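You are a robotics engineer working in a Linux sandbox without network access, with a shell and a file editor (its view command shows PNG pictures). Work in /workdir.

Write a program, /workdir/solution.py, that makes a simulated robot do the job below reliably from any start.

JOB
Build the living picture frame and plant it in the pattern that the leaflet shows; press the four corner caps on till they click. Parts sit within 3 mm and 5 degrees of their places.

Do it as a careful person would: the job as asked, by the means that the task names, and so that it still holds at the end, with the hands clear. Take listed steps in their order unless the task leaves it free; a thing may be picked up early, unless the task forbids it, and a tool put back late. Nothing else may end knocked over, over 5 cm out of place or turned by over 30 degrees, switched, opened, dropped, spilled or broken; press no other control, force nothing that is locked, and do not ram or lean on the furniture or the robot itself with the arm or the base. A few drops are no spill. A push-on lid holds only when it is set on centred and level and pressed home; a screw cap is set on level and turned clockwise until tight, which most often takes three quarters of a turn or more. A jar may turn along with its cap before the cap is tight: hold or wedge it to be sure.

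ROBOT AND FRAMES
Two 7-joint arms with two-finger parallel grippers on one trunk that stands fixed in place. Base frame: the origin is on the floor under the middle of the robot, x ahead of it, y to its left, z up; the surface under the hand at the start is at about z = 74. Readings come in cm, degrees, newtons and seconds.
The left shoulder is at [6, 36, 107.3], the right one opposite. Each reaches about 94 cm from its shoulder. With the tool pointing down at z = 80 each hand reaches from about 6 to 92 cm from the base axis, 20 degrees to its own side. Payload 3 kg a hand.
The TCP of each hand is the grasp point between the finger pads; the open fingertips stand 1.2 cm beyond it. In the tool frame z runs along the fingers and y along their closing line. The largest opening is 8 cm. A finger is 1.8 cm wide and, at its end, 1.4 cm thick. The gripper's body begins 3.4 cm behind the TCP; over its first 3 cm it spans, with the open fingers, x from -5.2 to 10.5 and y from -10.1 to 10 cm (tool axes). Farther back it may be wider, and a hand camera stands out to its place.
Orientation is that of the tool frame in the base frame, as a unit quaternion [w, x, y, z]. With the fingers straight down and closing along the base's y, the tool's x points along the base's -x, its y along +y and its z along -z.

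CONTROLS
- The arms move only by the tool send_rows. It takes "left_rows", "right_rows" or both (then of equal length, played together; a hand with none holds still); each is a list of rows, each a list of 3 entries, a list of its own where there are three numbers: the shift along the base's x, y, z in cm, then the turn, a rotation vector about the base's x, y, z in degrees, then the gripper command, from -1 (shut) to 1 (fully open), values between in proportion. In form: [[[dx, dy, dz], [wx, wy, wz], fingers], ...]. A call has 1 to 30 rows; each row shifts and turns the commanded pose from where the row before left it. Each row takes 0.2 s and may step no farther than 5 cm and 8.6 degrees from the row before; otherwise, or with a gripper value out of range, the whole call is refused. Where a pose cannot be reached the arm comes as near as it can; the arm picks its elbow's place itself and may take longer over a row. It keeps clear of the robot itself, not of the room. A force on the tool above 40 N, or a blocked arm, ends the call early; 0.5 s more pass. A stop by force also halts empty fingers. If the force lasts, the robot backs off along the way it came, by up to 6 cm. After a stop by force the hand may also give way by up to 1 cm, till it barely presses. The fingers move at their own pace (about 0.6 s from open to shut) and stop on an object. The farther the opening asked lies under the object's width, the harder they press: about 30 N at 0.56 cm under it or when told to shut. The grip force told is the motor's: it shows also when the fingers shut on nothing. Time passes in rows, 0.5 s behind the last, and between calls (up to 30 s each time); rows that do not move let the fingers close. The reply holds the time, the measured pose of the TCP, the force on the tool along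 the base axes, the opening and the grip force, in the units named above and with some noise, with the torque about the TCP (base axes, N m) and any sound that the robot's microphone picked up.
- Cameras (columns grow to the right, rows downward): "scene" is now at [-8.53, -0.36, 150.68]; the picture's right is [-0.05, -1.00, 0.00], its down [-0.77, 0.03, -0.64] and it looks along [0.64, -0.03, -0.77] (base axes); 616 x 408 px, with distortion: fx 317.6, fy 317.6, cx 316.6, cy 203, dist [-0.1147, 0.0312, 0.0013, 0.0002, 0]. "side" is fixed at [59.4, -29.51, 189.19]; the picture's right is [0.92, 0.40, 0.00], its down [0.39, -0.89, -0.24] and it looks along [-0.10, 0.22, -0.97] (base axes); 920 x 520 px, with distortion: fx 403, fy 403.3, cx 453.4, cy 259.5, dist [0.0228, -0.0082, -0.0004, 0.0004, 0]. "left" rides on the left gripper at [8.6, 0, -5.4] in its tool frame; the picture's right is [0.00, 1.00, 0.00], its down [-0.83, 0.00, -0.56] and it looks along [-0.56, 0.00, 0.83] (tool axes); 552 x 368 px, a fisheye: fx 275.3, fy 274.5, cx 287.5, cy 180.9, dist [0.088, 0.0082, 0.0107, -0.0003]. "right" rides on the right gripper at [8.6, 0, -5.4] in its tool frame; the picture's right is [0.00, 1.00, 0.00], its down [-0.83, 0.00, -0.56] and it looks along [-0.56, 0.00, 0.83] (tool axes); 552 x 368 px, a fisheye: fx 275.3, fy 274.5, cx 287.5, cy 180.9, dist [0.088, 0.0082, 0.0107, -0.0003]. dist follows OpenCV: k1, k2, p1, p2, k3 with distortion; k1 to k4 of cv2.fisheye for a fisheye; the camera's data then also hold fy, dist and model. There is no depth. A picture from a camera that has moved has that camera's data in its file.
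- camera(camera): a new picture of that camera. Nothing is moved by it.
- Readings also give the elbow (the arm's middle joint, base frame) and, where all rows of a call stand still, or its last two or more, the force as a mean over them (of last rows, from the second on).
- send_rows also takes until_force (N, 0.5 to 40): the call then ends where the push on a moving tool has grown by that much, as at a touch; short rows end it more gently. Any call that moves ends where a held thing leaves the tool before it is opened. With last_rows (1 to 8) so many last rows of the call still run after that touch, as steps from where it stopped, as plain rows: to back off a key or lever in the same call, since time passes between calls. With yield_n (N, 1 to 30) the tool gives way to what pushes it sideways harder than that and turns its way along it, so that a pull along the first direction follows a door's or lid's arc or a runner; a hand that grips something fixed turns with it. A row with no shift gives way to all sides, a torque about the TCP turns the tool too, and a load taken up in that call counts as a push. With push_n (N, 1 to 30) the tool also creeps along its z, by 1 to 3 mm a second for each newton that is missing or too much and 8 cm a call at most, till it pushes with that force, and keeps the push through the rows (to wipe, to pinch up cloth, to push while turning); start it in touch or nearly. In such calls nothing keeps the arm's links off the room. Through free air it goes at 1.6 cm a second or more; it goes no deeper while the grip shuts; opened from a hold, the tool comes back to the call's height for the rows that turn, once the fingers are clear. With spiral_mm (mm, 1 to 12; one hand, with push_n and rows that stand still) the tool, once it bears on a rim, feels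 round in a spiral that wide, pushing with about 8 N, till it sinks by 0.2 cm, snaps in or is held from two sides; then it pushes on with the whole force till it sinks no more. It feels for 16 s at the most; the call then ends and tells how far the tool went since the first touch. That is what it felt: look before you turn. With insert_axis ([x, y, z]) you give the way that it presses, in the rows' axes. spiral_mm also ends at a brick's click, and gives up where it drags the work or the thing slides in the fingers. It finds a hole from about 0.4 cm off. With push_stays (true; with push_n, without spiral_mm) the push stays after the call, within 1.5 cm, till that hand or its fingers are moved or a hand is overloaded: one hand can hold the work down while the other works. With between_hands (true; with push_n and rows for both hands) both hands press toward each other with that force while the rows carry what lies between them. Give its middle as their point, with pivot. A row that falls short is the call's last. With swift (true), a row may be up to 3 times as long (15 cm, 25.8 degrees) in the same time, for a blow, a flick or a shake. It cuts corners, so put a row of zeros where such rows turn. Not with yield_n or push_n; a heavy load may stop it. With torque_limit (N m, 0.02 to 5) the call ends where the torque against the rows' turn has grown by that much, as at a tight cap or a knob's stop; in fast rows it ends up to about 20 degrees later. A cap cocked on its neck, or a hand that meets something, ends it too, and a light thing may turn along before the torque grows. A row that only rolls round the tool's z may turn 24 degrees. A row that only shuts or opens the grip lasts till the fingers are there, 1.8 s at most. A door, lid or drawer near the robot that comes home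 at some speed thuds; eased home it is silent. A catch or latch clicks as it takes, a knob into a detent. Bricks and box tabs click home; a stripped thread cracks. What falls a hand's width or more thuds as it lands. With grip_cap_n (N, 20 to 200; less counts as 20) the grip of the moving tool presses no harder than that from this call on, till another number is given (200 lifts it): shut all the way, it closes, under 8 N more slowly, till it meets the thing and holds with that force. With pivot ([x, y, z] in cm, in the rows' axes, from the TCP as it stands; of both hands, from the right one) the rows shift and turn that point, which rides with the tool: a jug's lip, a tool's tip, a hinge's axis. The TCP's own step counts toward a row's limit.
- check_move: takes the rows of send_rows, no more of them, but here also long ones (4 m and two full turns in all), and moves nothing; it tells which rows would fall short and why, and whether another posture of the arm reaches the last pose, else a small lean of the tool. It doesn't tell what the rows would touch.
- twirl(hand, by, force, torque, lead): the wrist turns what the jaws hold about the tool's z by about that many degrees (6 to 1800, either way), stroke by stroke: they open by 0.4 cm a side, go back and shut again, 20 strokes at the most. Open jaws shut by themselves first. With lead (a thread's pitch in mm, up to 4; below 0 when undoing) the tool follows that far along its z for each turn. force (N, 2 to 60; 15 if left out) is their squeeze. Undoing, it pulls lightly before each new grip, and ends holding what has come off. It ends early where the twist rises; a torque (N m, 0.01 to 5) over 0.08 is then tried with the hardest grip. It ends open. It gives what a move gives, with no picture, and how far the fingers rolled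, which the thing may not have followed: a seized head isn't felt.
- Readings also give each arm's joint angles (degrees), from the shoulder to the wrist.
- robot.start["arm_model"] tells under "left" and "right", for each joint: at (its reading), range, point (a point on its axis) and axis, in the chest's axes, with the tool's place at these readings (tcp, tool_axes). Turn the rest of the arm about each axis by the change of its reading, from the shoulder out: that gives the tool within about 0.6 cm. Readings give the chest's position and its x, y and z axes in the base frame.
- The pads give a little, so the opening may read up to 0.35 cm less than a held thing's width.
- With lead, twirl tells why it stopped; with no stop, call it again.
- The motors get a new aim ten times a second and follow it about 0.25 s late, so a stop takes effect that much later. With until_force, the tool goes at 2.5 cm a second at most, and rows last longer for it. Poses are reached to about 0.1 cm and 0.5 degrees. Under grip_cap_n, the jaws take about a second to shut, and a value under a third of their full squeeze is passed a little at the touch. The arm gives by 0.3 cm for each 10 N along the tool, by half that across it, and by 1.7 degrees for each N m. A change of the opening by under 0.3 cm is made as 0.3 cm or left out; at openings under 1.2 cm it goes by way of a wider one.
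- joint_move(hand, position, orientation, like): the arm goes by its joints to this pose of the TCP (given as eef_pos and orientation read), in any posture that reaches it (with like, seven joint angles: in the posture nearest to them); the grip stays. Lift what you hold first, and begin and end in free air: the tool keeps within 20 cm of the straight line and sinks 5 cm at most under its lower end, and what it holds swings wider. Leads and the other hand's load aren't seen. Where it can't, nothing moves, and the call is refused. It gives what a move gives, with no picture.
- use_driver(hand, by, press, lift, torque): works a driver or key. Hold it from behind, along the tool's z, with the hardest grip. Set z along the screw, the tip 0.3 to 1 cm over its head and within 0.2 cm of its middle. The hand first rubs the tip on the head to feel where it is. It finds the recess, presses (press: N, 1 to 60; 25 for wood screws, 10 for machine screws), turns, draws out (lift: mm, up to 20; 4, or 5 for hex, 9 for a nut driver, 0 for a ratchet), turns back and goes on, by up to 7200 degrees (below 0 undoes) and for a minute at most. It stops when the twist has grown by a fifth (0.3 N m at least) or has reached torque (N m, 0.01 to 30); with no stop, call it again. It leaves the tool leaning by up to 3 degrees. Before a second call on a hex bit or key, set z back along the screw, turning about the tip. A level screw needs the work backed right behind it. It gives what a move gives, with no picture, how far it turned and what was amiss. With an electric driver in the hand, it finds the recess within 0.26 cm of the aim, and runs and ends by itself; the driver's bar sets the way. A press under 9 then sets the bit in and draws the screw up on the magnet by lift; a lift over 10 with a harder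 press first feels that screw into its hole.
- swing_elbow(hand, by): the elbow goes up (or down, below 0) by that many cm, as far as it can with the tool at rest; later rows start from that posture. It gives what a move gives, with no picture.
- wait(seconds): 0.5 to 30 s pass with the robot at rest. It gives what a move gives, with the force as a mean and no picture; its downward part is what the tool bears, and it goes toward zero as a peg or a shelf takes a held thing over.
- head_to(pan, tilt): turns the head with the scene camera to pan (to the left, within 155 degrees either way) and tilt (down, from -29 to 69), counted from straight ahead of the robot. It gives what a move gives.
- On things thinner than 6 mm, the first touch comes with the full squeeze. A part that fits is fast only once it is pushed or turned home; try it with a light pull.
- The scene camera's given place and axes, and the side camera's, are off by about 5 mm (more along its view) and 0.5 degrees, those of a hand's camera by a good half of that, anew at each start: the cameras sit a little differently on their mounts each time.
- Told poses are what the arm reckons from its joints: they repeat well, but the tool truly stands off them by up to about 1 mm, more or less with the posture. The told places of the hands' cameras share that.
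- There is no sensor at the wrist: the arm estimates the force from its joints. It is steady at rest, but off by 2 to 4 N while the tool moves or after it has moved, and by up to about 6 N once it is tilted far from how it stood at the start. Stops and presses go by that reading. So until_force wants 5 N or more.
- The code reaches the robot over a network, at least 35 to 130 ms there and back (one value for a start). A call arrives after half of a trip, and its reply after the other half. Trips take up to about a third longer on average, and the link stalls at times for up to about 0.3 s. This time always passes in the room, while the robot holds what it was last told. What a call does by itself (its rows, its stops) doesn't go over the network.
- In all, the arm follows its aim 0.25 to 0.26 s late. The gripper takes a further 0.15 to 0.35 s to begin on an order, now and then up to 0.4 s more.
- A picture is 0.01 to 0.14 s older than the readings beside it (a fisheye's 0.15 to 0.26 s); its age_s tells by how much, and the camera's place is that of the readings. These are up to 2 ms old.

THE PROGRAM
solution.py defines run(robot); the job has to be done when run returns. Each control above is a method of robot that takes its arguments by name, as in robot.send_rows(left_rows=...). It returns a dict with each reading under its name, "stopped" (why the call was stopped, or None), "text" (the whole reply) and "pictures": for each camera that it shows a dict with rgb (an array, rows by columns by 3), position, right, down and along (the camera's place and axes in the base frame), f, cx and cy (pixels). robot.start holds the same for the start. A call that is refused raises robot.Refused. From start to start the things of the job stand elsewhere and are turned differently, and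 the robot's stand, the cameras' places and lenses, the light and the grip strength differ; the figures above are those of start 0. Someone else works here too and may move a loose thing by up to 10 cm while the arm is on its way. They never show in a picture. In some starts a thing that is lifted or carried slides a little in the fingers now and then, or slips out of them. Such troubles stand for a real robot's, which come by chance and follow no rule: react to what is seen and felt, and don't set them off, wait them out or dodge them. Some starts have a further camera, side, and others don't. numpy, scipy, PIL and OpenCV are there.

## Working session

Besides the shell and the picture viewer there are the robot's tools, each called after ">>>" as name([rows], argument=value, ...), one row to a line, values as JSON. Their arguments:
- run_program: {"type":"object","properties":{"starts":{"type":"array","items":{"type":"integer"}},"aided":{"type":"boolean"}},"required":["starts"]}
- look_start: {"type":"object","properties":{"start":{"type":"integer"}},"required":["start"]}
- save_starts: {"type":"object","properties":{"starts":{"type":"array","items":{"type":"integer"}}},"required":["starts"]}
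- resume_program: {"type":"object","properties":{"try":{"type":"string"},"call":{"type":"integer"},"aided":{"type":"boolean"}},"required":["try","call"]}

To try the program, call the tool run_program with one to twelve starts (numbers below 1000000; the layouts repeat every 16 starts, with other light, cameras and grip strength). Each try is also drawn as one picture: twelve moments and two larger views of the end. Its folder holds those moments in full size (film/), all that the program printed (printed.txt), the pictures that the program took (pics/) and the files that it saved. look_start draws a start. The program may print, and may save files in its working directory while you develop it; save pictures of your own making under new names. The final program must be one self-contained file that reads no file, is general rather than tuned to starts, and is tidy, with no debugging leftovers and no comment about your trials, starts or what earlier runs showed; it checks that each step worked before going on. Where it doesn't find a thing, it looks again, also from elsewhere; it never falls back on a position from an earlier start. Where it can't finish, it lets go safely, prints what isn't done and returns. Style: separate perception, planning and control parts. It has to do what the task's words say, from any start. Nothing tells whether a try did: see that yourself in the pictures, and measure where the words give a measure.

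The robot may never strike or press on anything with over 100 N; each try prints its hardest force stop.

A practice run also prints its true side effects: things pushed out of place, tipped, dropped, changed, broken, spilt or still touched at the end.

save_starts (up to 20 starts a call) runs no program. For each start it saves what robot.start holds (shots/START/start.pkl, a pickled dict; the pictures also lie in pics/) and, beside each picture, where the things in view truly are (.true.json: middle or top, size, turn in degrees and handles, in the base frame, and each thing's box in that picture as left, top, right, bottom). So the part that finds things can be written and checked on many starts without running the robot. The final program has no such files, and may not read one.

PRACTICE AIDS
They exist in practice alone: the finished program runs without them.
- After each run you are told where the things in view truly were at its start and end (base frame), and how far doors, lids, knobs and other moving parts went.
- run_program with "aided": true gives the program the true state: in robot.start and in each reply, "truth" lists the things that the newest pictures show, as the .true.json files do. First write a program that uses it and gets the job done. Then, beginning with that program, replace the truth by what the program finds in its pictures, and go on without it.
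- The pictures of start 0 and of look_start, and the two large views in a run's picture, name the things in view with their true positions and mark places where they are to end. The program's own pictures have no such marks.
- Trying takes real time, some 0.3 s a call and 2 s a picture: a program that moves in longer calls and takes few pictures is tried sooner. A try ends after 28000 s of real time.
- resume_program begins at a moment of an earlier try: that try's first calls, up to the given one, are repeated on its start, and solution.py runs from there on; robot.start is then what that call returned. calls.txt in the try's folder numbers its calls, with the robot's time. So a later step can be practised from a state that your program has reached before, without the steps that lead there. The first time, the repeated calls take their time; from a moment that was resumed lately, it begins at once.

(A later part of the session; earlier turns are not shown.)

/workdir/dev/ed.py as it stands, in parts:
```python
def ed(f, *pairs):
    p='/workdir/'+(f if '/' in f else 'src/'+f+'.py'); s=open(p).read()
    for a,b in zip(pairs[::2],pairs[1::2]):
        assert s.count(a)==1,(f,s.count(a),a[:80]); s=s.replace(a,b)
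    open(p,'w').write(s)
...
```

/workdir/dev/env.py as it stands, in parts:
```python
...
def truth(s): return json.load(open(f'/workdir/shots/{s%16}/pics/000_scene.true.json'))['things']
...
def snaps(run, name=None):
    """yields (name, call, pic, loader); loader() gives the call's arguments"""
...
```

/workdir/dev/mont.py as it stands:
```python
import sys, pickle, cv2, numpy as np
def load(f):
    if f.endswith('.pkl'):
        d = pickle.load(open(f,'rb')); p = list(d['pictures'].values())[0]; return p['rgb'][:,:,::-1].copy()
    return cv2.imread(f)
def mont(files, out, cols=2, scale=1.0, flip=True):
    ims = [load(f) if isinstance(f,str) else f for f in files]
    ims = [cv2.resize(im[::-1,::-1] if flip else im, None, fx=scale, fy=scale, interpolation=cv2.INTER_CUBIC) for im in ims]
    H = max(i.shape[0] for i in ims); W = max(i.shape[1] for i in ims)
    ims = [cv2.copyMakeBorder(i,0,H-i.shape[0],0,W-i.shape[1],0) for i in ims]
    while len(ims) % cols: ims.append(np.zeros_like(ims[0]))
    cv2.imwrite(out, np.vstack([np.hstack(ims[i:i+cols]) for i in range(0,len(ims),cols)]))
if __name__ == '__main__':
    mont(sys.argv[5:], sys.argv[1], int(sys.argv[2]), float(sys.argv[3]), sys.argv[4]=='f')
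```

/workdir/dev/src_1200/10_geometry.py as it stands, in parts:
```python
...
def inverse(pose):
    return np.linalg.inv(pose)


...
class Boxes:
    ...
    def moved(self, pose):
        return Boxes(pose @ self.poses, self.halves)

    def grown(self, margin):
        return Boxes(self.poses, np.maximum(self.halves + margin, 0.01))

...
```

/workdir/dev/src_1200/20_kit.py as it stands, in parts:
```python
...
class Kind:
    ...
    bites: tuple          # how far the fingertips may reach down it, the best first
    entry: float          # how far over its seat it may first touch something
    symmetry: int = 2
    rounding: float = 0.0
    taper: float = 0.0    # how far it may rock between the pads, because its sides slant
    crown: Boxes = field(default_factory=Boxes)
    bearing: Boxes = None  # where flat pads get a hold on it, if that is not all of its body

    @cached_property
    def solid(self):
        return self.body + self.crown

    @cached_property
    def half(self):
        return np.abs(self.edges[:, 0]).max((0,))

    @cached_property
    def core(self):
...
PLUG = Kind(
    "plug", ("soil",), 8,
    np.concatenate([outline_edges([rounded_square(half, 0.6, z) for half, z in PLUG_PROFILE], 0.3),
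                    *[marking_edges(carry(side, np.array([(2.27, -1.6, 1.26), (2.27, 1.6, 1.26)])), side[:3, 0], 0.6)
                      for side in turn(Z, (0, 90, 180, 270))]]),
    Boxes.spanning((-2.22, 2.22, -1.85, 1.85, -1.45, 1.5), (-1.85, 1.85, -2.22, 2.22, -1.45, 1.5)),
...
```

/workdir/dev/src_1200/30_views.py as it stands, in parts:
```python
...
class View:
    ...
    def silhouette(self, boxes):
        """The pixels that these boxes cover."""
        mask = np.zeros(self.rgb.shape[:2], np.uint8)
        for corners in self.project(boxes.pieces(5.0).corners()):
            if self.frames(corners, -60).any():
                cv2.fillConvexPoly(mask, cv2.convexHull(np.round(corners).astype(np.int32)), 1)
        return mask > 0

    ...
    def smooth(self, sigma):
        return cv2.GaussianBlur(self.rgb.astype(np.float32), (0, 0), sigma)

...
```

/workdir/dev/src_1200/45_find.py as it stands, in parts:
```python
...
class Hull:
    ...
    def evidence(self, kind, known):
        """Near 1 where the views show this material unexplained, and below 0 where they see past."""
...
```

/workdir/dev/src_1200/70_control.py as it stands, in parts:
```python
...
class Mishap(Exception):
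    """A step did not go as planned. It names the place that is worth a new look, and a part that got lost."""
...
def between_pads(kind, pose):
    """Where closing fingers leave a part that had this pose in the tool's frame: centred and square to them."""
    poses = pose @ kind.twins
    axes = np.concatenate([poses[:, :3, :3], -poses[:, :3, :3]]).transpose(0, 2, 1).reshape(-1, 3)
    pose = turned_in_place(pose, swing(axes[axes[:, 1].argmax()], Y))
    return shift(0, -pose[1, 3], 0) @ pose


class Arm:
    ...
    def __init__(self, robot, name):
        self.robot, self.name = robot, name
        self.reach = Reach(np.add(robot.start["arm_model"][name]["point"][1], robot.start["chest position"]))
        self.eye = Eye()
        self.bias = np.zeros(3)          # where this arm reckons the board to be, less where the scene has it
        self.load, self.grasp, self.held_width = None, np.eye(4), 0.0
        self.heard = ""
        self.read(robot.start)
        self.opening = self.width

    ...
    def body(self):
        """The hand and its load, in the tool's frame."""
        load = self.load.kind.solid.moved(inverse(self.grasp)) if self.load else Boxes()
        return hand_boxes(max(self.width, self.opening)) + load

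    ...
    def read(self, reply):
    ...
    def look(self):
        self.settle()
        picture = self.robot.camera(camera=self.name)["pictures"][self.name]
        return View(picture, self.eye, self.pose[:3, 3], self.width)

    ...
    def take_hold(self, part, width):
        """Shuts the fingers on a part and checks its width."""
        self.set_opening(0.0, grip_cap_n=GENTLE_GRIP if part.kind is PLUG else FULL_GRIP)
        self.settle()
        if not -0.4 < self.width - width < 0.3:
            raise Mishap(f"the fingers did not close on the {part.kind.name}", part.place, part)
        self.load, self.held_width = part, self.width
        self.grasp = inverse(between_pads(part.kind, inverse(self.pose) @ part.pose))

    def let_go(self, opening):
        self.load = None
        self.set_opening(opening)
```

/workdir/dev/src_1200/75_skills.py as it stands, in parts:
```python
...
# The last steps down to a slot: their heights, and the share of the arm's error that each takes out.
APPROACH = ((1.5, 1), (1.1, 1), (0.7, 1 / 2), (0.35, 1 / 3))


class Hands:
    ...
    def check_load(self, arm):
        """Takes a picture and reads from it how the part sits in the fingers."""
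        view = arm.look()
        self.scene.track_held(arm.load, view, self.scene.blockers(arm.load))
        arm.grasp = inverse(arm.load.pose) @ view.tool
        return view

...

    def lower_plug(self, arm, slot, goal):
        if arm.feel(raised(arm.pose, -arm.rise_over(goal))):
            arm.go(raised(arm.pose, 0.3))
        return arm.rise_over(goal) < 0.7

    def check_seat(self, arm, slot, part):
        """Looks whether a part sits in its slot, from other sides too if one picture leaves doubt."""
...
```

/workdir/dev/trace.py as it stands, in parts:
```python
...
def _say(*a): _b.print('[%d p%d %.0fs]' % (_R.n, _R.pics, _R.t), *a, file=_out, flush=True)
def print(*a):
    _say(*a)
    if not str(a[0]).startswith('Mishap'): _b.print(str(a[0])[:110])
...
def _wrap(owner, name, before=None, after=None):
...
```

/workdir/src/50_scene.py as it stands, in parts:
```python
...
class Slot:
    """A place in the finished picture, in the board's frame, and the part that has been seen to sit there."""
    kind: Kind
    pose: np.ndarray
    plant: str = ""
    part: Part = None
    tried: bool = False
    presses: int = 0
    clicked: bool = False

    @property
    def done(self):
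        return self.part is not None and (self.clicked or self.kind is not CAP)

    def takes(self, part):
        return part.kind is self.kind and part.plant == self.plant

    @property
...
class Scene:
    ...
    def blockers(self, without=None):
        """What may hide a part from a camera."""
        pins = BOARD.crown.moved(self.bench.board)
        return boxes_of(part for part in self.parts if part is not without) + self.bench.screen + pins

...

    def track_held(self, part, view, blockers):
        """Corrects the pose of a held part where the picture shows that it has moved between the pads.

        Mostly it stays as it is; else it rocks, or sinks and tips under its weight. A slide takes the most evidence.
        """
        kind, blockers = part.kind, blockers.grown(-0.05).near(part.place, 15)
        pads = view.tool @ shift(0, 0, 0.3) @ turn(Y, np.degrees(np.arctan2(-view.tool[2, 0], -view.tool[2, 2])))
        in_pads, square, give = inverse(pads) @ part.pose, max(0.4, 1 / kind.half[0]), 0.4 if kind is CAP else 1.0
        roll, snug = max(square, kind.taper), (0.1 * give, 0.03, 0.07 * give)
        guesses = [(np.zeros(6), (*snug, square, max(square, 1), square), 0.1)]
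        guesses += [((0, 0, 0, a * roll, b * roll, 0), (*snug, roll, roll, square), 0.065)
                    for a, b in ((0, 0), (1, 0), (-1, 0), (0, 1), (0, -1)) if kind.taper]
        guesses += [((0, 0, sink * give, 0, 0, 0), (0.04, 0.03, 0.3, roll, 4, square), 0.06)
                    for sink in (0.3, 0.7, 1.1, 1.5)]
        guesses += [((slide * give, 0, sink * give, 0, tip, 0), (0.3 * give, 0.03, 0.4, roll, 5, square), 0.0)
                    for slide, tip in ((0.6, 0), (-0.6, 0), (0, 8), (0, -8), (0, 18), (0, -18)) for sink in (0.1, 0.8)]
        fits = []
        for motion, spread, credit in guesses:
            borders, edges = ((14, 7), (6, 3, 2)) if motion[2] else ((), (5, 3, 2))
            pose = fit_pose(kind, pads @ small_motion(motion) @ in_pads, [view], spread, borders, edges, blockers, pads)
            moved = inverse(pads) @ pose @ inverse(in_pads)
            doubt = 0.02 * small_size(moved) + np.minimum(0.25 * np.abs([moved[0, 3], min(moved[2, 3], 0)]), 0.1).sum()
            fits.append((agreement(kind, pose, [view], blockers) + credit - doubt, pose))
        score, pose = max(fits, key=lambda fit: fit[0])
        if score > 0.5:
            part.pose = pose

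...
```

```bash
cd /workdir; cp -r src dev/src_1300; cat dev/ed.py; cat src/40_bench.py src/45_find.py; cd dev; python3 - <<'E'
from env import *
for s in range(16):
    print(s,[t['tilt'] for t in truth(s) if 'plug' in t['name']])
E
```

```text
def ed(f, *pairs):
    p='/workdir/'+(f if '/' in f else 'src/'+f+'.py'); s=open(p).read()
    for a,b in zip(pairs[::2],pairs[1::2]):
        assert s.count(a)==1,(f,s.count(a),a[:80]); s=s.replace(a,b)
    open(p,'w').write(s)
def between(f,a,b,new):
    p='/workdir/'+(f if '/' in f else 'src/'+f+'.py'); s=open(p).read(); assert s.count(a)==1,(f,s.count(a),a); i=s.index(a); j=s.index(b,i+1) if b else len(s)
    open(p,'w').write(s[:i]+new+s[j:])
# ======================================================================
# Perception: the workplace
# ======================================================================

SURFACE_HEIGHT = 74.0


def spot_board(view):
    """Rough poses of the base board, the best first: a patch of pale wood in a ring of green mat."""
    step, level = 0.5, SURFACE_HEIGHT + MAT_THICKNESS + BOARD_THICKNESS
    grid = plane_grid(shift(62, 0, level), 45, 55, step)
    pixels = view.project(grid)
    redness = sample(view.colours(), pixels)[..., 0]
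    redness = np.clip(redness - np.percentile(redness[view.frames(pixels)], 4), 0, 0.42)
    found = []
    for yaw in range(-40, 41, 5):
        x, y, _ = np.abs(np.moveaxis(plane_grid(turn(Z, -yaw), 20, 20, step), -1, 0))
        inside, ring = (x < 7) & (y < 13), (x < 11) & (y < 16.5) & ((x > 8.5) | (y > 14))
        score = cv2.filter2D(redness, -1, (inside / inside.sum() - ring / ring.sum()).astype(np.float32))
        found.append((score.max(), shift(grid.reshape(-1, 3)[score.argmax()]) @ turn(Z, yaw)))
    score, pose = max(found, key=lambda entry: entry[0])
    return pose if score > 0.17 else None


def learn_mat_colour(board, views):
    """Takes the greenest third of what lies round the board for the mat's colour in this camera."""
    points = plane_grid(board @ shift(0, 0, -BOARD_THICKNESS), 14, 20, 0.7).reshape(-1, 3)
    colours = np.concatenate([sample(colour_of(view.smooth(2.0)), view.project(points[view.shows(points)]))
                              for view in views])
    green = colours[colours[:, 0] < np.percentile(colours[:, 0], 15) + 0.08]
    views[0].eye.mat_colour = np.median(green, axis=0)


def calibrate_on_board(guess, views, level_known=False):
    """The board's pose as this hand's camera sees it, or None; corrects the camera's mount on the way."""
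    learn_mat_colour(guess, views)
    eye, results = views[0].eye, []
    for rise in (0.0,) if level_known else (0.0, -1.0, 1.0):
        eye.correction = np.eye(4)
        pose = fit_pose(BOARD, raised(guess, rise), views, (2, 2, 0.01, 0.03, 0.03, 5),
                        borders=(30, 18, 10, 6), edges=(), calibrate=True)
        pose = fit_pose(BOARD, pose, views, (1, 1, 0.01 if level_known else 1, 0.03, 0.03, 2),
                        (5, 4), (3, 2, 1.5, 1.5), calibrate=True)
        results.append((agreement(BOARD, pose, views, Boxes()), pose, eye.correction))
    score, pose, eye.correction = max(results, key=lambda entry: entry[0])
    return pose if score > 0.75 else None


def ground_picture(views, grid, *materials):
    """For each point of a grid, the mean chance over the views that it shows these materials."""
    total, count = np.zeros(grid.shape[:2]), np.zeros(grid.shape[:2])
    for view in views:
        pixels = view.project(grid)
        seen = view.frames(pixels) * sample(view.unobstructed.astype(np.float32), pixels)
        total += seen * sample(view.material(*materials), pixels)
        count += seen
    return total / np.maximum(count, 1)


def measure_mat(board, views):
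    """The mat's extent in the board's frame, as x0, x1, y0, y1."""
    step, half_x, half_y = 0.25, 45, 65
    grid = plane_grid(board @ shift(0, 0, -BOARD_THICKNESS), half_x, half_y, step)
    green = cv2.morphologyEx(np.uint8(ground_picture(views, grid, "mat", "green") > 0.4), cv2.MORPH_OPEN, np.ones((7, 7)))
    x, y = (np.flatnonzero(green.sum(axis) * step > 6) * step for axis in (1, 0))
    return np.r_[x[[0, -1]] - half_x, y[[0, -1]] - half_y] + np.tile((-step / 2, step / 2), 2)


def read_pattern(leaflet, view):
    """The plants of the leaflet's picture from above, far row first and each row from the left, or None."""
    step = 0.06
    grid = plane_grid(leaflet, LEAFLET_SIZE[1] / 2 + 2, LEAFLET_SIZE[0] / 2 + 2, step)[::-1, ::-1]
    pixels = view.project(grid)
    seen = view.frames(pixels) & (sample(view.unobstructed.astype(np.float32), pixels) > 0.5)
    drawn = np.uint8(seen & (sample(view.material("red", "pale", "soil", "brass", "gold"), pixels) > 0.5))
    outlines, _ = cv2.findContours(cv2.morphologyEx(drawn, cv2.MORPH_CLOSE, np.ones((7, 7))),
                                   cv2.RETR_EXTERNAL, cv2.CHAIN_APPROX_SIMPLE)
    for outline in sorted(outlines, key=cv2.contourArea, reverse=True):
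        left, top, width, height = cv2.boundingRect(outline)
        square_on = cv2.contourArea(cv2.convexHull(outline)) > 0.88 * width * height
        if not (square_on and width * step > 7 and 1.55 < width / height < 2.05):
            continue
        colours = sample(view.colours(), pixels)
        scale = np.array([height / 14.8, width / 26.4])
        plants = []
        for x, y in CELLS:
            row, column = np.array([top + height / 2, left + width / 2]) - scale * (x, y)
            patch = colours[int(row - scale[0]):int(row + scale[0]), int(column - scale[1]):int(column + scale[1])]
            plants.append(np.median(patch[patch[..., 2] >= np.percentile(patch[..., 2], 60)], axis=0))
        names = name_plants(plants, PLANTS * 2)
        return names if all(names) else None
    return None


def name_plants(colours, names):
    """Shares the names out among these colours of leaves, by their hue; one that suits none gets no name."""
    hues = np.array([MATERIALS[name][0][:2] for name in names]) - GREY
    misfit = angle_between((np.array(colours)[:, :2] - GREY)[:, None], hues[None])
    return [names[column] if misfit[row, column] < 55 else "" for row, column in zip(*linear_sum_assignment(misfit))]


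class Bench:
    """The base board, which may slide, and what stays in place: the mat, the table, the leaflet and the wall."""

    def __init__(self, board):
        self.board = board
        self.site = board       # where the board stood at first; the surroundings are given in this frame
        self.mat = (-25.0, 35.0, -45.0, 45.0)
        self.stands = Boxes()

    @property
    def level(self):
        return self.board[2, 3]

    @property
    def leaflet(self):
        foot = self.site @ shift(LEAFLET_GAP, 0, -BOARD_THICKNESS)
        return foot @ turn(Y, LEAFLET_LEAN - 90) @ shift(LEAFLET_SIZE[1] / 2, 0, 0)

    @property
    def screen(self):
        return Boxes([self.leaflet @ shift(0, 0, -0.3)], [(LEAFLET_SIZE[1] / 2, LEAFLET_SIZE[0] / 2, 0.3)])

    @property
    def solids(self):
        mat, table = -BOARD_THICKNESS, -BOARD_THICKNESS - MAT_THICKNESS
        trays = (-5, 60, self.mat[3] + 8, self.mat[3] + 50, table, table + 5)
        wall = (-60, 60, -80, self.mat[2] - WALL_GAP, -10, 90)
        fixed = Boxes.spanning((*self.mat, table - 3, mat), (-40, 60, -90, 90, table - 10, table), trays, wall)
        return fixed.moved(self.site) + BOARD.solid.moved(self.board) + self.stands + self.screen

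    @property
    def clutter(self):
        """The layer over the table in which a part may be, wherever it has been moved to."""
        return Boxes.spanning((-40, 60, -90, 90, -10, 5.6)).moved(self.site)

    def add_stand(self, divider):
        """Notes the four little blocks that an upright divider stands between."""
        x = 0.7 * divider.kind.half[0]
        blocks = Boxes.spanning(*[(end - 0.9, end + 0.9, -1.1, 1.1, 0, 0.9) for end in (-x, x)])
        self.stands += blocks.moved(divider.pose @ shift(0, 0, -divider.kind.half[2]))

    def on_mat(self, points):
        on_site = carry(inverse(self.site), points)[..., :2]
        return ((on_site > self.mat[::2]) & (on_site < self.mat[1::2])).all(-1)

    def ground(self, points):
        """The height of the board, the mat or the table under each point."""
        off_board = (np.abs(carry(inverse(self.board), points)[..., :2]) > BOARD.half[:2]).any(-1)
        return self.level - BOARD_THICKNESS * off_board - MAT_THICKNESS * ~self.on_mat(points)
# ======================================================================
# Perception: finding the parts
# ======================================================================

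VOXEL = 0.4
FOUND = 0.55                      # the least support for a part that is taken as found
SURE = 0.68                       # and for one that no other kind of part could account for
THERE = 0.62                      # the least agreement for one that is expected
LOOSE = (1, 1, 1, 12, 12, 12)     # spreads of a part's pose: in any attitude,
RESTING = (1, 1, 0.05, 0.3, 0.3, 8)  # and flat on the ground


@dataclass(eq=False)
class Part:
    kind: Kind
    pose: np.ndarray
    plant: str = ""

    @property
    def boxes(self):
        return self.kind.solid.moved(self.pose)

    @property
    def place(self):
        return self.pose[:3, 3]

    @property
    def tilt(self):
        return self.lean_to(np.eye(4))

    def lean_to(self, pose):
        """The angle between the part's upward axis and that of another pose."""
        return angle_between(self.pose[:3, 2], pose[:3, 2])


def boxes_of(parts):
    return Boxes.union(part.boxes for part in parts)


def grounded(bench, kind, poses):
    poses = poses.copy()
    poses[..., 2, 3] = bench.ground(poses[..., :3, 3]) + kind.depth(poses)
    return poses


def laid_flat(bench, kind, pose):
    """The nearest pose that lies flat on the ground."""
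    upward = max([*pose[:3, :3].T, *-pose[:3, :3].T], key=lambda axis: axis[2])
    return grounded(bench, kind, turned_in_place(pose, swing(upward, Z)))


def levelled(bench, kind, pose):
    """The pose flat on the ground that this one is close to, or None."""
    flat, points = laid_flat(bench, kind, pose), kind.edges[:, 0]
    return flat if np.linalg.norm(carry(flat, points) - carry(pose, points), axis=1).max() < 0.85 else None


class Hull:
    """A block of space, carved by several views down to where parts may be."""

    def __init__(self, bench, views, low, high):
        self.bench, self.views, self.low = bench, views, np.r_[low, bench.level - 2.4]
        self.shape = np.ceil(np.r_[np.subtract(high, low), 10.5] / VOXEL).astype(int)
        self.points = (np.indices(self.shape).reshape(3, -1).T * VOXEL + self.low).astype(np.float32)
        self.above = self.points[:, 2] > bench.ground(self.points) - VOXEL / 2
        blocks = np.array_split(self.points, 16)
        self.lookups = [np.concatenate([self.pixels_of(view, block) for block in blocks]) for view in views]
        self.seen = sum((lookup >= 0).astype(np.float32) for lookup in self.lookups)

    def pixels_of(self, view, points):
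        """The index of the pixel that shows each point, or -1."""
        pixels = view.project(points)
        framed = view.frames(pixels)
        lookup = np.where(framed, np.round(pixels) @ (1, view.rgb.shape[1]), 0).astype(np.int32)
        clear = framed & view.unobstructed.ravel()[lookup] & ~self.bench.screen.hide(view.pose[:3, 3], points)
        return np.where(clear, lookup, -1)

    def evidence(self, kind, known):
        """Near 1 where the views show this material unexplained, and below 0 where they see past."""
        alike = boxes_of(part for part in known if part.kind.materials == kind.materials)
        if kind.materials == BOARD.materials:
            alike += BOARD.body.moved(self.bench.board) + self.bench.stands
        total, explained = np.zeros(len(self.points), np.float32), alike.grown(0.1) + self.bench.screen
        for view, lookup in zip(self.views, self.lookups):
            vote = view.material(*kind.materials) * ~view.silhouette(explained) - 2 * view.material(*BACKGROUND)
            total += np.append(vote, 0).astype(np.float32)[lookup]
        return np.clip(total / np.maximum(self.seen, 2), -1, 1) * self.above

    def rate(self, evidence, kind, poses):
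        """How well the evidence fills the part's body at each pose and ends round it."""
        points, weights = probes(kind)
        cells = np.clip(np.round((carry(poses, points) - self.low) / VOXEL).astype(int), 0, self.shape - 1)
        values = evidence.reshape(self.shape)[cells[..., 0], cells[..., 1], cells[..., 2]]
        return np.where(weights > 0, values, np.maximum(values, 0)) @ weights

    def propose(self, kind, known, random):
        """A few distinct poses that suit the evidence."""
        evidence = self.evidence(kind, known)
        seeds = np.flatnonzero(evidence > 0.3)
        seeds = seeds[~boxes_of(known).grown(0.3).contain(self.points[seeds])]
        if not len(seeds):
            return []
        count, odds = int(1500 * kind.half[0]), evidence[seeds].astype(float) ** 3
        places = self.points[random.choice(seeds, count, p=odds / odds.sum())]
        rest = random.integers(len(kind.rests), size=count)
        poses = turned_in_place(make_pose(kind.rests[rest, :3, :3], places), turn(Z, random.uniform(0, 360, count)))
        poses[count // 5:] = grounded(self.bench, kind, poses[count // 5:])
        rating = np.concatenate([self.rate(evidence, kind, block) for block in np.array_split(poses, count // 1000)])
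        proposals = []
        for _ in range(12):
            best = rating.argmax()
            proposals.append(self.improve(evidence, kind, poses[best], random))
            near = np.linalg.norm(poses[:, :3, 3] - poses[best, :3, 3], axis=1) < 1.0 + 0.15 * kind.half[0]
            rating[near & (rest == rest[best])] = -np.inf
        proposals.sort(key=lambda entry: -entry[0])
        return [pose for value, pose in proposals[:6] if value > max(0.1, proposals[0][0] - 0.3)]

    def improve(self, evidence, kind, pose, random):
        reach = np.r_[0.3 + 0.06 * kind.half[0], 0.35, 0.35, 4, 20 / (2 + kind.half[0]), 40 / (2 + kind.half[0])]
        for scale in np.geomspace(1.3, 0.3, 8):
            steps = random.normal(size=(80, 6)) * reach * scale * (random.random((80, 6)) < 0.6)
            steps[0] = 0
            trials = pose @ small_motion(steps)
            rating = self.rate(evidence, kind, trials)
            pose = trials[rating.argmax()]
        return rating.max(), pose


@cache
def probes(kind):
    """Points in and just round a part's body, weighted for and against."""
    points = np.random.default_rng(0).uniform(-1, 1, (4000, 3)) * (kind.half + 1.0)
    count = int(30 + 5 * kind.half[0])
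    inside = points[kind.body.grown(-0.15).contain(points)][:count]
    around = points[kind.body.grown(1.0).contain(points) & ~kind.solid.grown(0.35).contain(points)][:count]
    return np.r_[inside, around], np.r_[np.full(len(inside), 1 / len(inside)), np.full(len(around), -0.7 / len(around))]


def best_views(kind, pose, views, blockers):
    """The views that show most of a part, and largest."""
    points = carry(pose, kind.edges[::5, 0])
    merit = np.array([view.shows(points, blockers).mean() / distance(view.pose, pose) for view in views])
    return [views[index] for index in np.argsort(-merit)[:5] if merit[index] > 0.25 * merit.max()]


def refine(bench, kind, guess, views, blockers):
    """The support and the pose of a part near the guess; flat on the ground where the pictures allow that."""
    pose = fit_pose(kind, guess, views, LOOSE, (8, 5, 4), (3, 2), blockers)
    score, flat = support(kind, pose, views, blockers), levelled(bench, kind, pose)
    if flat is not None:
        flat = fit_pose(kind, flat, views, RESTING, (), (3, 2, 1.5), blockers)
        flat_score = support(kind, flat, views, blockers) + 0.04
        if flat_score > score:
            return flat_score, flat
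    return score, pose


def look_alikes(bench, kind, pose):
    """Other poses at about the same place, which a fit cannot reach by small steps."""
    if kind.is_slat:
        lift = shift(0, 0, (pose - grounded(bench, kind, pose))[2, 3])
        rolled = [lift @ grounded(bench, kind, pose @ turn(X, angle)) for angle in (90, 180, 270)]
        return rolled + [pose @ shift(along, 0, 0) for along in (-0.8, 0.8)]
    attitudes = [turn(Z, yaw) for yaw in range(0, 360 // kind.symmetry, 30)]
    if kind is CAP:
        attitudes += [turn(X, 180)] + [turn(Z, yaw) @ turn(X, 90) for yaw in range(0, 360, 30)]
    return [pose @ turn(X, 180)] + [grounded(bench, kind, shift(pose[:3, 3]) @ attitude) for attitude in attitudes]


def find_part(hull, kind, known, least, random):
    """One more part of this kind beyond the known ones, with at least this support; or None."""
    bench, others, fits = hull.bench, boxes_of(known), []
    for guess in hull.propose(kind, known, random):
        blockers = (others + bench.screen).near(guess[:3, 3], 25)
        if views := best_views(kind, guess, hull.views, blockers):
            score, pose = refine(bench, kind, guess, views, blockers)
            if kind.body.clearance(others, pose[None])[0] > -0.4:
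                fits.append((score, pose, views, blockers))
    if not fits:
        return None
    score, pose, views, blockers = max(fits, key=lambda fit: fit[0])
    rivals = [refine(bench, kind, guess, views, blockers) for guess in look_alikes(bench, kind, pose)]
    score, pose = max([(score, pose), *rivals], key=lambda fit: fit[0])
    return Part(kind, pose) if score > least else None


def leaf_colour(plug, views, blockers):
    points = carry(plug.pose, np.concatenate([circle(0.8, 0, 0, z, 8) for z in (3.0, 3.6)]))
    colours = [sample(view.colours(), view.project(points[view.shows(points, blockers)]))
               for view in best_views(PLUG, plug.pose, views, blockers)]
    return np.median(np.concatenate([[(*GREY, 0)], *colours]), axis=0)
0 [0, 0, 0, 0, 0, 0, 0, 0]
1 [0, 0, 0, 0, 0, 0, 0, 0]
2 [0, 0, 0, 17, 0, 0, 0, 0]
3 [0, 0, 0, 0, 0, 0, 0, 15]
4 [0, 0, 0, 14, 0, 0, 0, 0]
5 [0, 16, 13, 0, 0, 0, 16, 0]
6 [0, 0, 0, 0, 0, 0, 0, 0]
7 [0, 0, 0, 0, 0, 0, 0, 0]
8 [0, 0, 0, 0, 0, 0, 0, 0]
9 [0, 0, 0, 0, 0, 0, 0, 18]
10 [0, 0, 0, 0, 0, 0, 0, 0]
11 [0, 0, 0, 0, 0, 0, 22, 0]
12 [0, 0, 0, 0, 0, 0, 0, 0]
13 [16, 0, 0, 0, 0, 0, 0, 0]
14 [0, 0, 0, 0, 0, 17, 0, 20]
15 [0, 20, 0, 0, 0, 0, 0, 0]
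```

```bash
cd /workdir/dev; cat > /tmp/e.py <<'E'
from ed import *
ed('30_views','''    @cached_property
    def grain(self):''','''    def specks(self):
        """The picture's fine pattern of light and dark, much the same in any light."""
        return np.log(self.smooth(0.8).mean(2) + 8) - np.log(self.smooth(3.0).mean(2) + 8)

    @cached_property
    def grain(self):''')
ed('45_find','''def leaf_colour(plug, views, blockers):''','''def speck_drift(plug, before, after):
    """By how many pixels the specks in a held plug's soil have moved between two pictures of the hand's camera."""
    soil = after.silhouette(PLUG.body.grown(-0.2).moved(plug.pose)) & after.unobstructed
    first, second = before.specks(), after.specks()
    spots = cv2.goodFeaturesToTrack(first, 40, 0.02, 6, mask=cv2.erode(np.uint8(soil), np.ones((9, 9))))
    if spots is None:
        return np.inf
    matches = [cv2.matchTemplate(cv2.getRectSubPix(second, (31, 31), spot), cv2.getRectSubPix(first, (15, 15), spot),
                                 cv2.TM_CCOEFF_NORMED) for spot in spots[:, 0].tolist()]
    return np.median([np.hypot(*np.subtract(np.unravel_index(match.argmax(), match.shape), 8)) for match in matches])


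def leaf_colour(plug, views, blockers):''')
ed('50_scene','''    presses: int = 0
''','''    presses: int = 0
    retakes: int = 0
''','''    def track_held(self, part, view, blockers):
        """Corrects the pose of a held part where the picture shows that it has moved between the pads.

        Mostly it stays as it is; else it rocks, or sinks and tips under its weight. A slide takes the most evidence.
        """''','''    def track_held(self, part, view, blockers, unturned=False):
        """Corrects the pose of a held part where the picture shows that it has moved between the pads.

        Mostly it stays as it is; else it rocks, or sinks and tips under its weight. A slide takes the most evidence.
        """''','''        fits = []
        for motion, spread, credit in guesses:
''','''        fits = []
        for motion, spread, credit in [(np.zeros(6), (*snug, 0.01, 0.01, square), 0.1)] if unturned else guesses:
''')
ed('70_control','''        self.heard = ""
        self.read(robot.start)''','''        self.first_view = None           # of a plug that it has taken level
        self.heard = ""
        self.read(robot.start)''','''        self.grasp = inverse(between_pads(part.kind, inverse(self.pose) @ part.pose))
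''','''        self.grasp = inverse(between_pads(part.kind, inverse(self.pose) @ part.pose))
        self.first_view = self.look() if part.kind is PLUG and part.tilt < 3 else None

    def holds_plug_true(self, view):
        """Whether the hand holds a plug that stood level when it was taken and has not moved in the fingers since."""
        return self.first_view is not None and speck_drift(self.load, self.first_view, view) < 2.2
''')
ed('75_skills','''        self.scene.track_held(arm.load, view, self.scene.blockers(arm.load))
        arm.grasp''','''        self.scene.track_held(arm.load, view, self.scene.blockers(arm.load), arm.holds_plug_true(view))
        arm.grasp''','''    def lower_plug(self, arm, slot, goal):
''','''    def lower_plug(self, arm, slot, goal):
        """Lowers a plug into the mouth of its cell. One that is not let go level lands off the middle."""
        if slot.retakes < RETAKES and not arm.holds_plug_true(arm.look()):
            slot.retakes += 1
            raise Mishap(f"the {slot} may hang askew and has to be taken anew")
''','''APPROACH = ((1.5, 1), (1.1, 1), (0.7, 1 / 2), (0.35, 1 / 3))
''','''APPROACH = ((1.5, 1), (1.1, 1), (0.7, 1 / 2), (0.35, 1 / 3))
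RETAKES = 3
''')
ed('dev/trace.py','''lambda r, b, t, s, p, v, bl: _say('  held\'''','''lambda r, b, t, s, p, v, bl, *u: _say('  held\'''','''_wrap(Arm, 'unwind\'''','''_wrap(_G, 'speck_drift', after=lambda r, *a: _say('  drift %.1f' % r))
_wrap(Arm, 'unwind\'''')
E
python3 -c "exec(open('/tmp/e.py').read())"; cat > q4.py <<'E'
from env import *
rows=[]
for run in sorted(os.path.basename(r) for r in glob.glob('/workdir/runs/031_*')):
    for n,c,p,ld in snaps(run,'shot'):
        sc,part,view,tag=ld()
        if tag=='ref': ref=view; continue
        rows.append((speck_drift(part,ref,view),run,p,tag))
rows.sort(reverse=True); print(*rows[:16],sep='\n')
E
python3 q4.py
```

```text
(np.float64(7.615773105863909), '031_start44', 110, 'low')
(np.float64(7.0710678118654755), '031_start44', 86, 'low')
(np.float64(6.8896358721824225), '031_start32', 123, 'low')
(np.float64(5.0), '031_start55', 139, 'low')
(np.float64(4.357388321059432), '031_start55', 138, 'hover')
(np.float64(4.242640687119285), '031_start32', 56, 'low')
(np.float64(4.242640687119285), '031_start32', 55, 'hover')
(np.float64(3.0), '031_start32', 68, 'low')
(np.float64(2.914213562373095), '031_start32', 67, 'hover')
(np.float64(1.4142135623730951), '031_start79', 110, 'low')
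(np.float64(1.4142135623730951), '031_start79', 109, 'hover')
(np.float64(1.4142135623730951), '031_start79', 80, 'low')
(np.float64(1.2071067811865475), '031_start79', 79, 'hover')
(np.float64(1.0), '031_start79', 86, 'low')
(np.float64(1.0), '031_start79', 50, 'low')
(np.float64(1.0), '031_start79', 49, 'hover')
```

```bash
cd /workdir; grep -nE 'PLAN|search|Mishap|Stopped' runs/029_start41/trace.txt | cut -c1-260 | head -40; grep -E 'PLAN.*cap' runs/028_start57/trace.txt runs/029_start73/trace.txt runs/027_start41/trace.txt| cut -c1-220
```

```text
9:[79 p21 119s] search 17.1s dropped [] new ['long side [70.0, -19.0, 76.9] t0', 'long divider [56.5, 0.6, 76.8] t0', 'short divider [59.4, -30.9, 76.6] t0', 'short divider [59.4, -35.4, 76.6] t0', 'cap [91.2, -35.3, 75.6] t0', 'cap [52.0, -45.5, 74.9] t90', '
10:[79 p21 119s] search 7.3s dropped [] new ['purple plug [76.1, 21.5, 76.4] t0', 'gold plug [83.3, 32.5, 76.4] t0', 'green plug [61.5, 22.4, 76.4] t0', 'gold plug [73.2, 37.8, 76.4] t0', 'purple plug [73.7, 47.2, 76.0] t6', 'green plug [53.6, 41.8, 76.4] t0',
11:[111 p31 189s] search 6.8s dropped ['short side [76.5, -30.0, 76.9] t0', 'short divider [59.4, -40.0, 76.6] t0'] new ['short side [81.5, -45.3, 76.7] t9', 'short side [76.4, -30.0, 76.9] t0', 'short divider [59.4, -40.0, 76.6] t0'] missing [] MB 331
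12:[111 p31 189s] PLAN 1.7s long side [70.0, -24.5, 76.9] t0 -> long side at x 6.5, y 0.0 of the board r c2.9 o3.3 k0 g[7.2, -0.0, 0.9] yaw -0>90 tilt 10>10
24:[142 p36 243s] PLAN 0.9s long side [70.0, -19.0, 76.9] t0 -> long side at x -6.5, y 0.0 of the board r c1.2 o4.2 k0 g[-7.7, 0.0, 0.9] yaw -0>90 tilt 0>0
36:[173 p41 290s] PLAN 0.7s short side [76.4, -30.0, 76.9] t0 -> short side at x 0.0, y 12.3 of the board r c2.1 o4.2 k0 g[-2.3, 0.0, 0.9] yaw -0>-0 tilt 10>10
49:[209 p47 343s] PLAN 0.4s short side [81.5, -45.3, 76.7] t9 -> short side at x 0.0, y -12.3 of the board r c1.5 o4.2 k0 g[0.7, 0.0, 0.9] yaw 60>-0 tilt 9>0
61:[240 p52 391s] PLAN 0.5s cap [87.7, -29.4, 75.6] t0 -> cap at x 6.4, y 12.2 of the board r c8.5 o4.0 k0 g[0.0, 0.0, 1.0] yaw 11>30 tilt 30>30
69:[266 p54 429s] PLAN 0.3s cap [91.2, -35.3, 75.6] t0 -> cap at x 6.4, y -12.2 of the board r c7.6 o4.0 k0 g[0.0, 0.0, 1.0] yaw -6>30 tilt 30>30
77:[287 p56 463s] PLAN 9.8s None
78:[297 p59 486s] search 1.0s dropped [] new ['cap [90.5, -45.8, 74.7] t0'] missing ['cap'] MB 331
79:[311 p63 506s] search 2.4s dropped ['short divider [59.4, -30.9, 76.6] t0', 'short divider [59.4, -35.4, 76.6] t0', 'short divider [59.4, -40.0, 76.6] t0'] new ['cap [52.1, -45.6, 74.7] t0'] missing ['short divider'] MB 331
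82:[326 p67 532s] search 0.5s dropped [] new [] missing ['short divider'] MB 331
83:[357 p77 580s] search 5.0s dropped [] new ['short divider [59.4, -31.0, 76.5] t0', 'short divider [59.5, -35.5, 76.6] t0', 'short divider [59.4, -40.0, 76.6] t0'] missing [] MB 331
84:[357 p77 580s] PLAN 0.9s cap [52.1, -45.5, 74.7] t0 -> cap at x -6.4, y 12.2 of the board r c2.7 o4.0 k0 g[0.1, -0.2, 0.8] yaw 83>45 tilt 0>0
88:[368 p78 607s] Mishap: the cap slipped out of the fingers.
92:[383 p82 630s] search 1.5s dropped [] new ['cap [62.2, -2.4, 75.6] t0'] missing [] MB 331
93:[383 p82 630s] PLAN 2.2s cap [62.2, -2.4, 75.6] t0 -> cap at x -6.4, y 12.2 of the board r c2.9 o4.0 k0 g[0.1, -0.0, 1.1] yaw 5>45 tilt 10>10
101:[409 p84 678s] PLAN 4.5s None
102:[420 p87 699s] search 1.2s dropped [] new ['cap [90.6, -45.8, 74.7] t0'] missing [] MB 331
105:[434 p91 724s] search 0.4s dropped [] new [] missing [] MB 331
106:[434 p91 724s] PLAN 4.3s None
107:[445 p94 752s] search 1.2s dropped [] new ['cap [90.6, -45.8, 74.7] t0'] missing [] MB 331
110:[458 p98 775s] search 0.4s dropped [] new [] missing [] MB 331
111:[458 p98 775s] PLAN 4.0s None
112:[470 p101 803s] search 1.1s dropped [] new ['cap [90.6, -45.8, 74.7] t0'] missing [] MB 331
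115:[483 p105 825s] search 0.4s dropped [] new [] missing [] MB 331
116:[483 p105 825s] PLAN 4.2s None
118:[494 p108 851s] search 1.1s dropped [] new ['cap [90.6, -45.8, 74.7] t0'] missing [] MB 331
121:[507 p112 874s] search 0.4s dropped [] new [] missing [] MB 331
122:[507 p112 874s] PLAN 3.9s None
124:[518 p115 900s] search 1.1s dropped [] new ['cap [90.6, -45.8, 74.7] t0'] missing [] MB 331
127:[531 p119 923s] search 0.4s dropped [] new [] missing [] MB 331
128:[531 p119 923s] PLAN 4.1s None
129:[539 p121 945s] search 0.8s dropped [] new ['cap [90.6, -45.8, 74.6] t0'] missing [] MB 331
132:[552 p125 966s] search 0.3s dropped [] new [] missing [] MB 331
133:[552 p125 966s] PLAN 4.0s None
134:[559 p127 987s] search 0.7s dropped [] new ['cap [90.6, -45.8, 74.7] t0'] missing [] MB 331
137:[573 p131 1009s] search 0.3s dropped [] new [] missing [] MB 331
138:[573 p131 1009s] PLAN 3.8s None
runs/028_start57/trace.txt:[206 p41 315s] PLAN 0.8s cap [87.8, -29.3, 75.7] t0 -> cap at x 6.4, y 12.2 of the board r c8.4 o4.0 k0 g[-0.0, -0.0, 1.0] yaw 0>30 tilt 30>30
runs/028_start57/trace.txt:[233 p43 353s] PLAN 0.5s cap [91.3, -35.2, 75.7] t0 -> cap at x 6.4, y -12.2 of the board r c7.6 o4.0 k0 g[0.0, -0.0, 1.0] yaw 5>30 tilt 30>30
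runs/028_start57/trace.txt:[259 p45 390s] PLAN 8.5s cap [90.6, -45.8, 74.8] t0 -> None r c10.0 o4.0 k0 g[0.1, 0.1, 1.7] yaw -5>-20 tilt 25>25
runs/028_start57/trace.txt:[291 p51 444s] PLAN 0.7s cap [77.9, -32.3, 75.7] t0 -> cap at x -6.4, y 12.2 of the board r c2.1 o4.0 k0 g[-0.3, 0.0, 0.8] yaw 1>45 tilt 0>0
runs/028_start57/trace.txt:[345 p61 530s] PLAN 0.8s cap [52.2, -45.6, 74.7] t0 -> cap at x -6.4, y -12.2 of the board r c1.7 o4.0 k0 g[-0.0, -0.3, 0.8] yaw -89>15 tilt 0>0
runs/029_start73/trace.txt:[209 p41 331s] PLAN 1.4s cap [87.8, -29.4, 75.7] t0 -> cap at x 6.4, y 12.2 of the board r c8.6 o4.0 k0 g[-0.0, 0.0, 1.0] yaw 4>30 tilt 30>30
runs/029_start73/trace.txt:[232 p43 368s] PLAN 1.0s cap [52.2, -45.6, 74.8] t0 -> cap at x 6.4, y -12.2 of the board r c2.3 o4.0 k0 g[-0.1, -0.2, 0.8] yaw 68>15 tilt 0>0
runs/029_start73/trace.txt:[258 p45 408s] PLAN 0.5s cap [91.3, -35.3, 75.7] t0 -> cap at x -6.4, y 12.2 of the board r c7.6 o4.0 k0 g[0.0, 0.0, 1.0] yaw 1>30 tilt 30>30
runs/029_start73/trace.txt:[285 p47 447s] PLAN 3.6s cap [90.6, -45.9, 74.8] t0 -> None r c10.1 o4.0 k0 g[0.2, -0.0, 1.7] yaw -13>32 tilt 25>25
runs/029_start73/trace.txt:[318 p53 503s] PLAN 0.7s cap [77.8, -32.4, 75.6] t0 -> cap at x -6.4, y -12.2 of the board r c1.3 o4.0 k0 g[-0.0, 0.0, 0.8] yaw -2>15 tilt 0>0
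runs/029_start73/trace.txt:[336 p58 529s] PLAN 0.7s cap [81.0, -28.5, 75.6] t0 -> cap at x -6.4, y -12.2 of the board r c1.7 o4.0 k0 g[0.1, 0.2, 0.8] yaw 1>15 tilt 0>0
```

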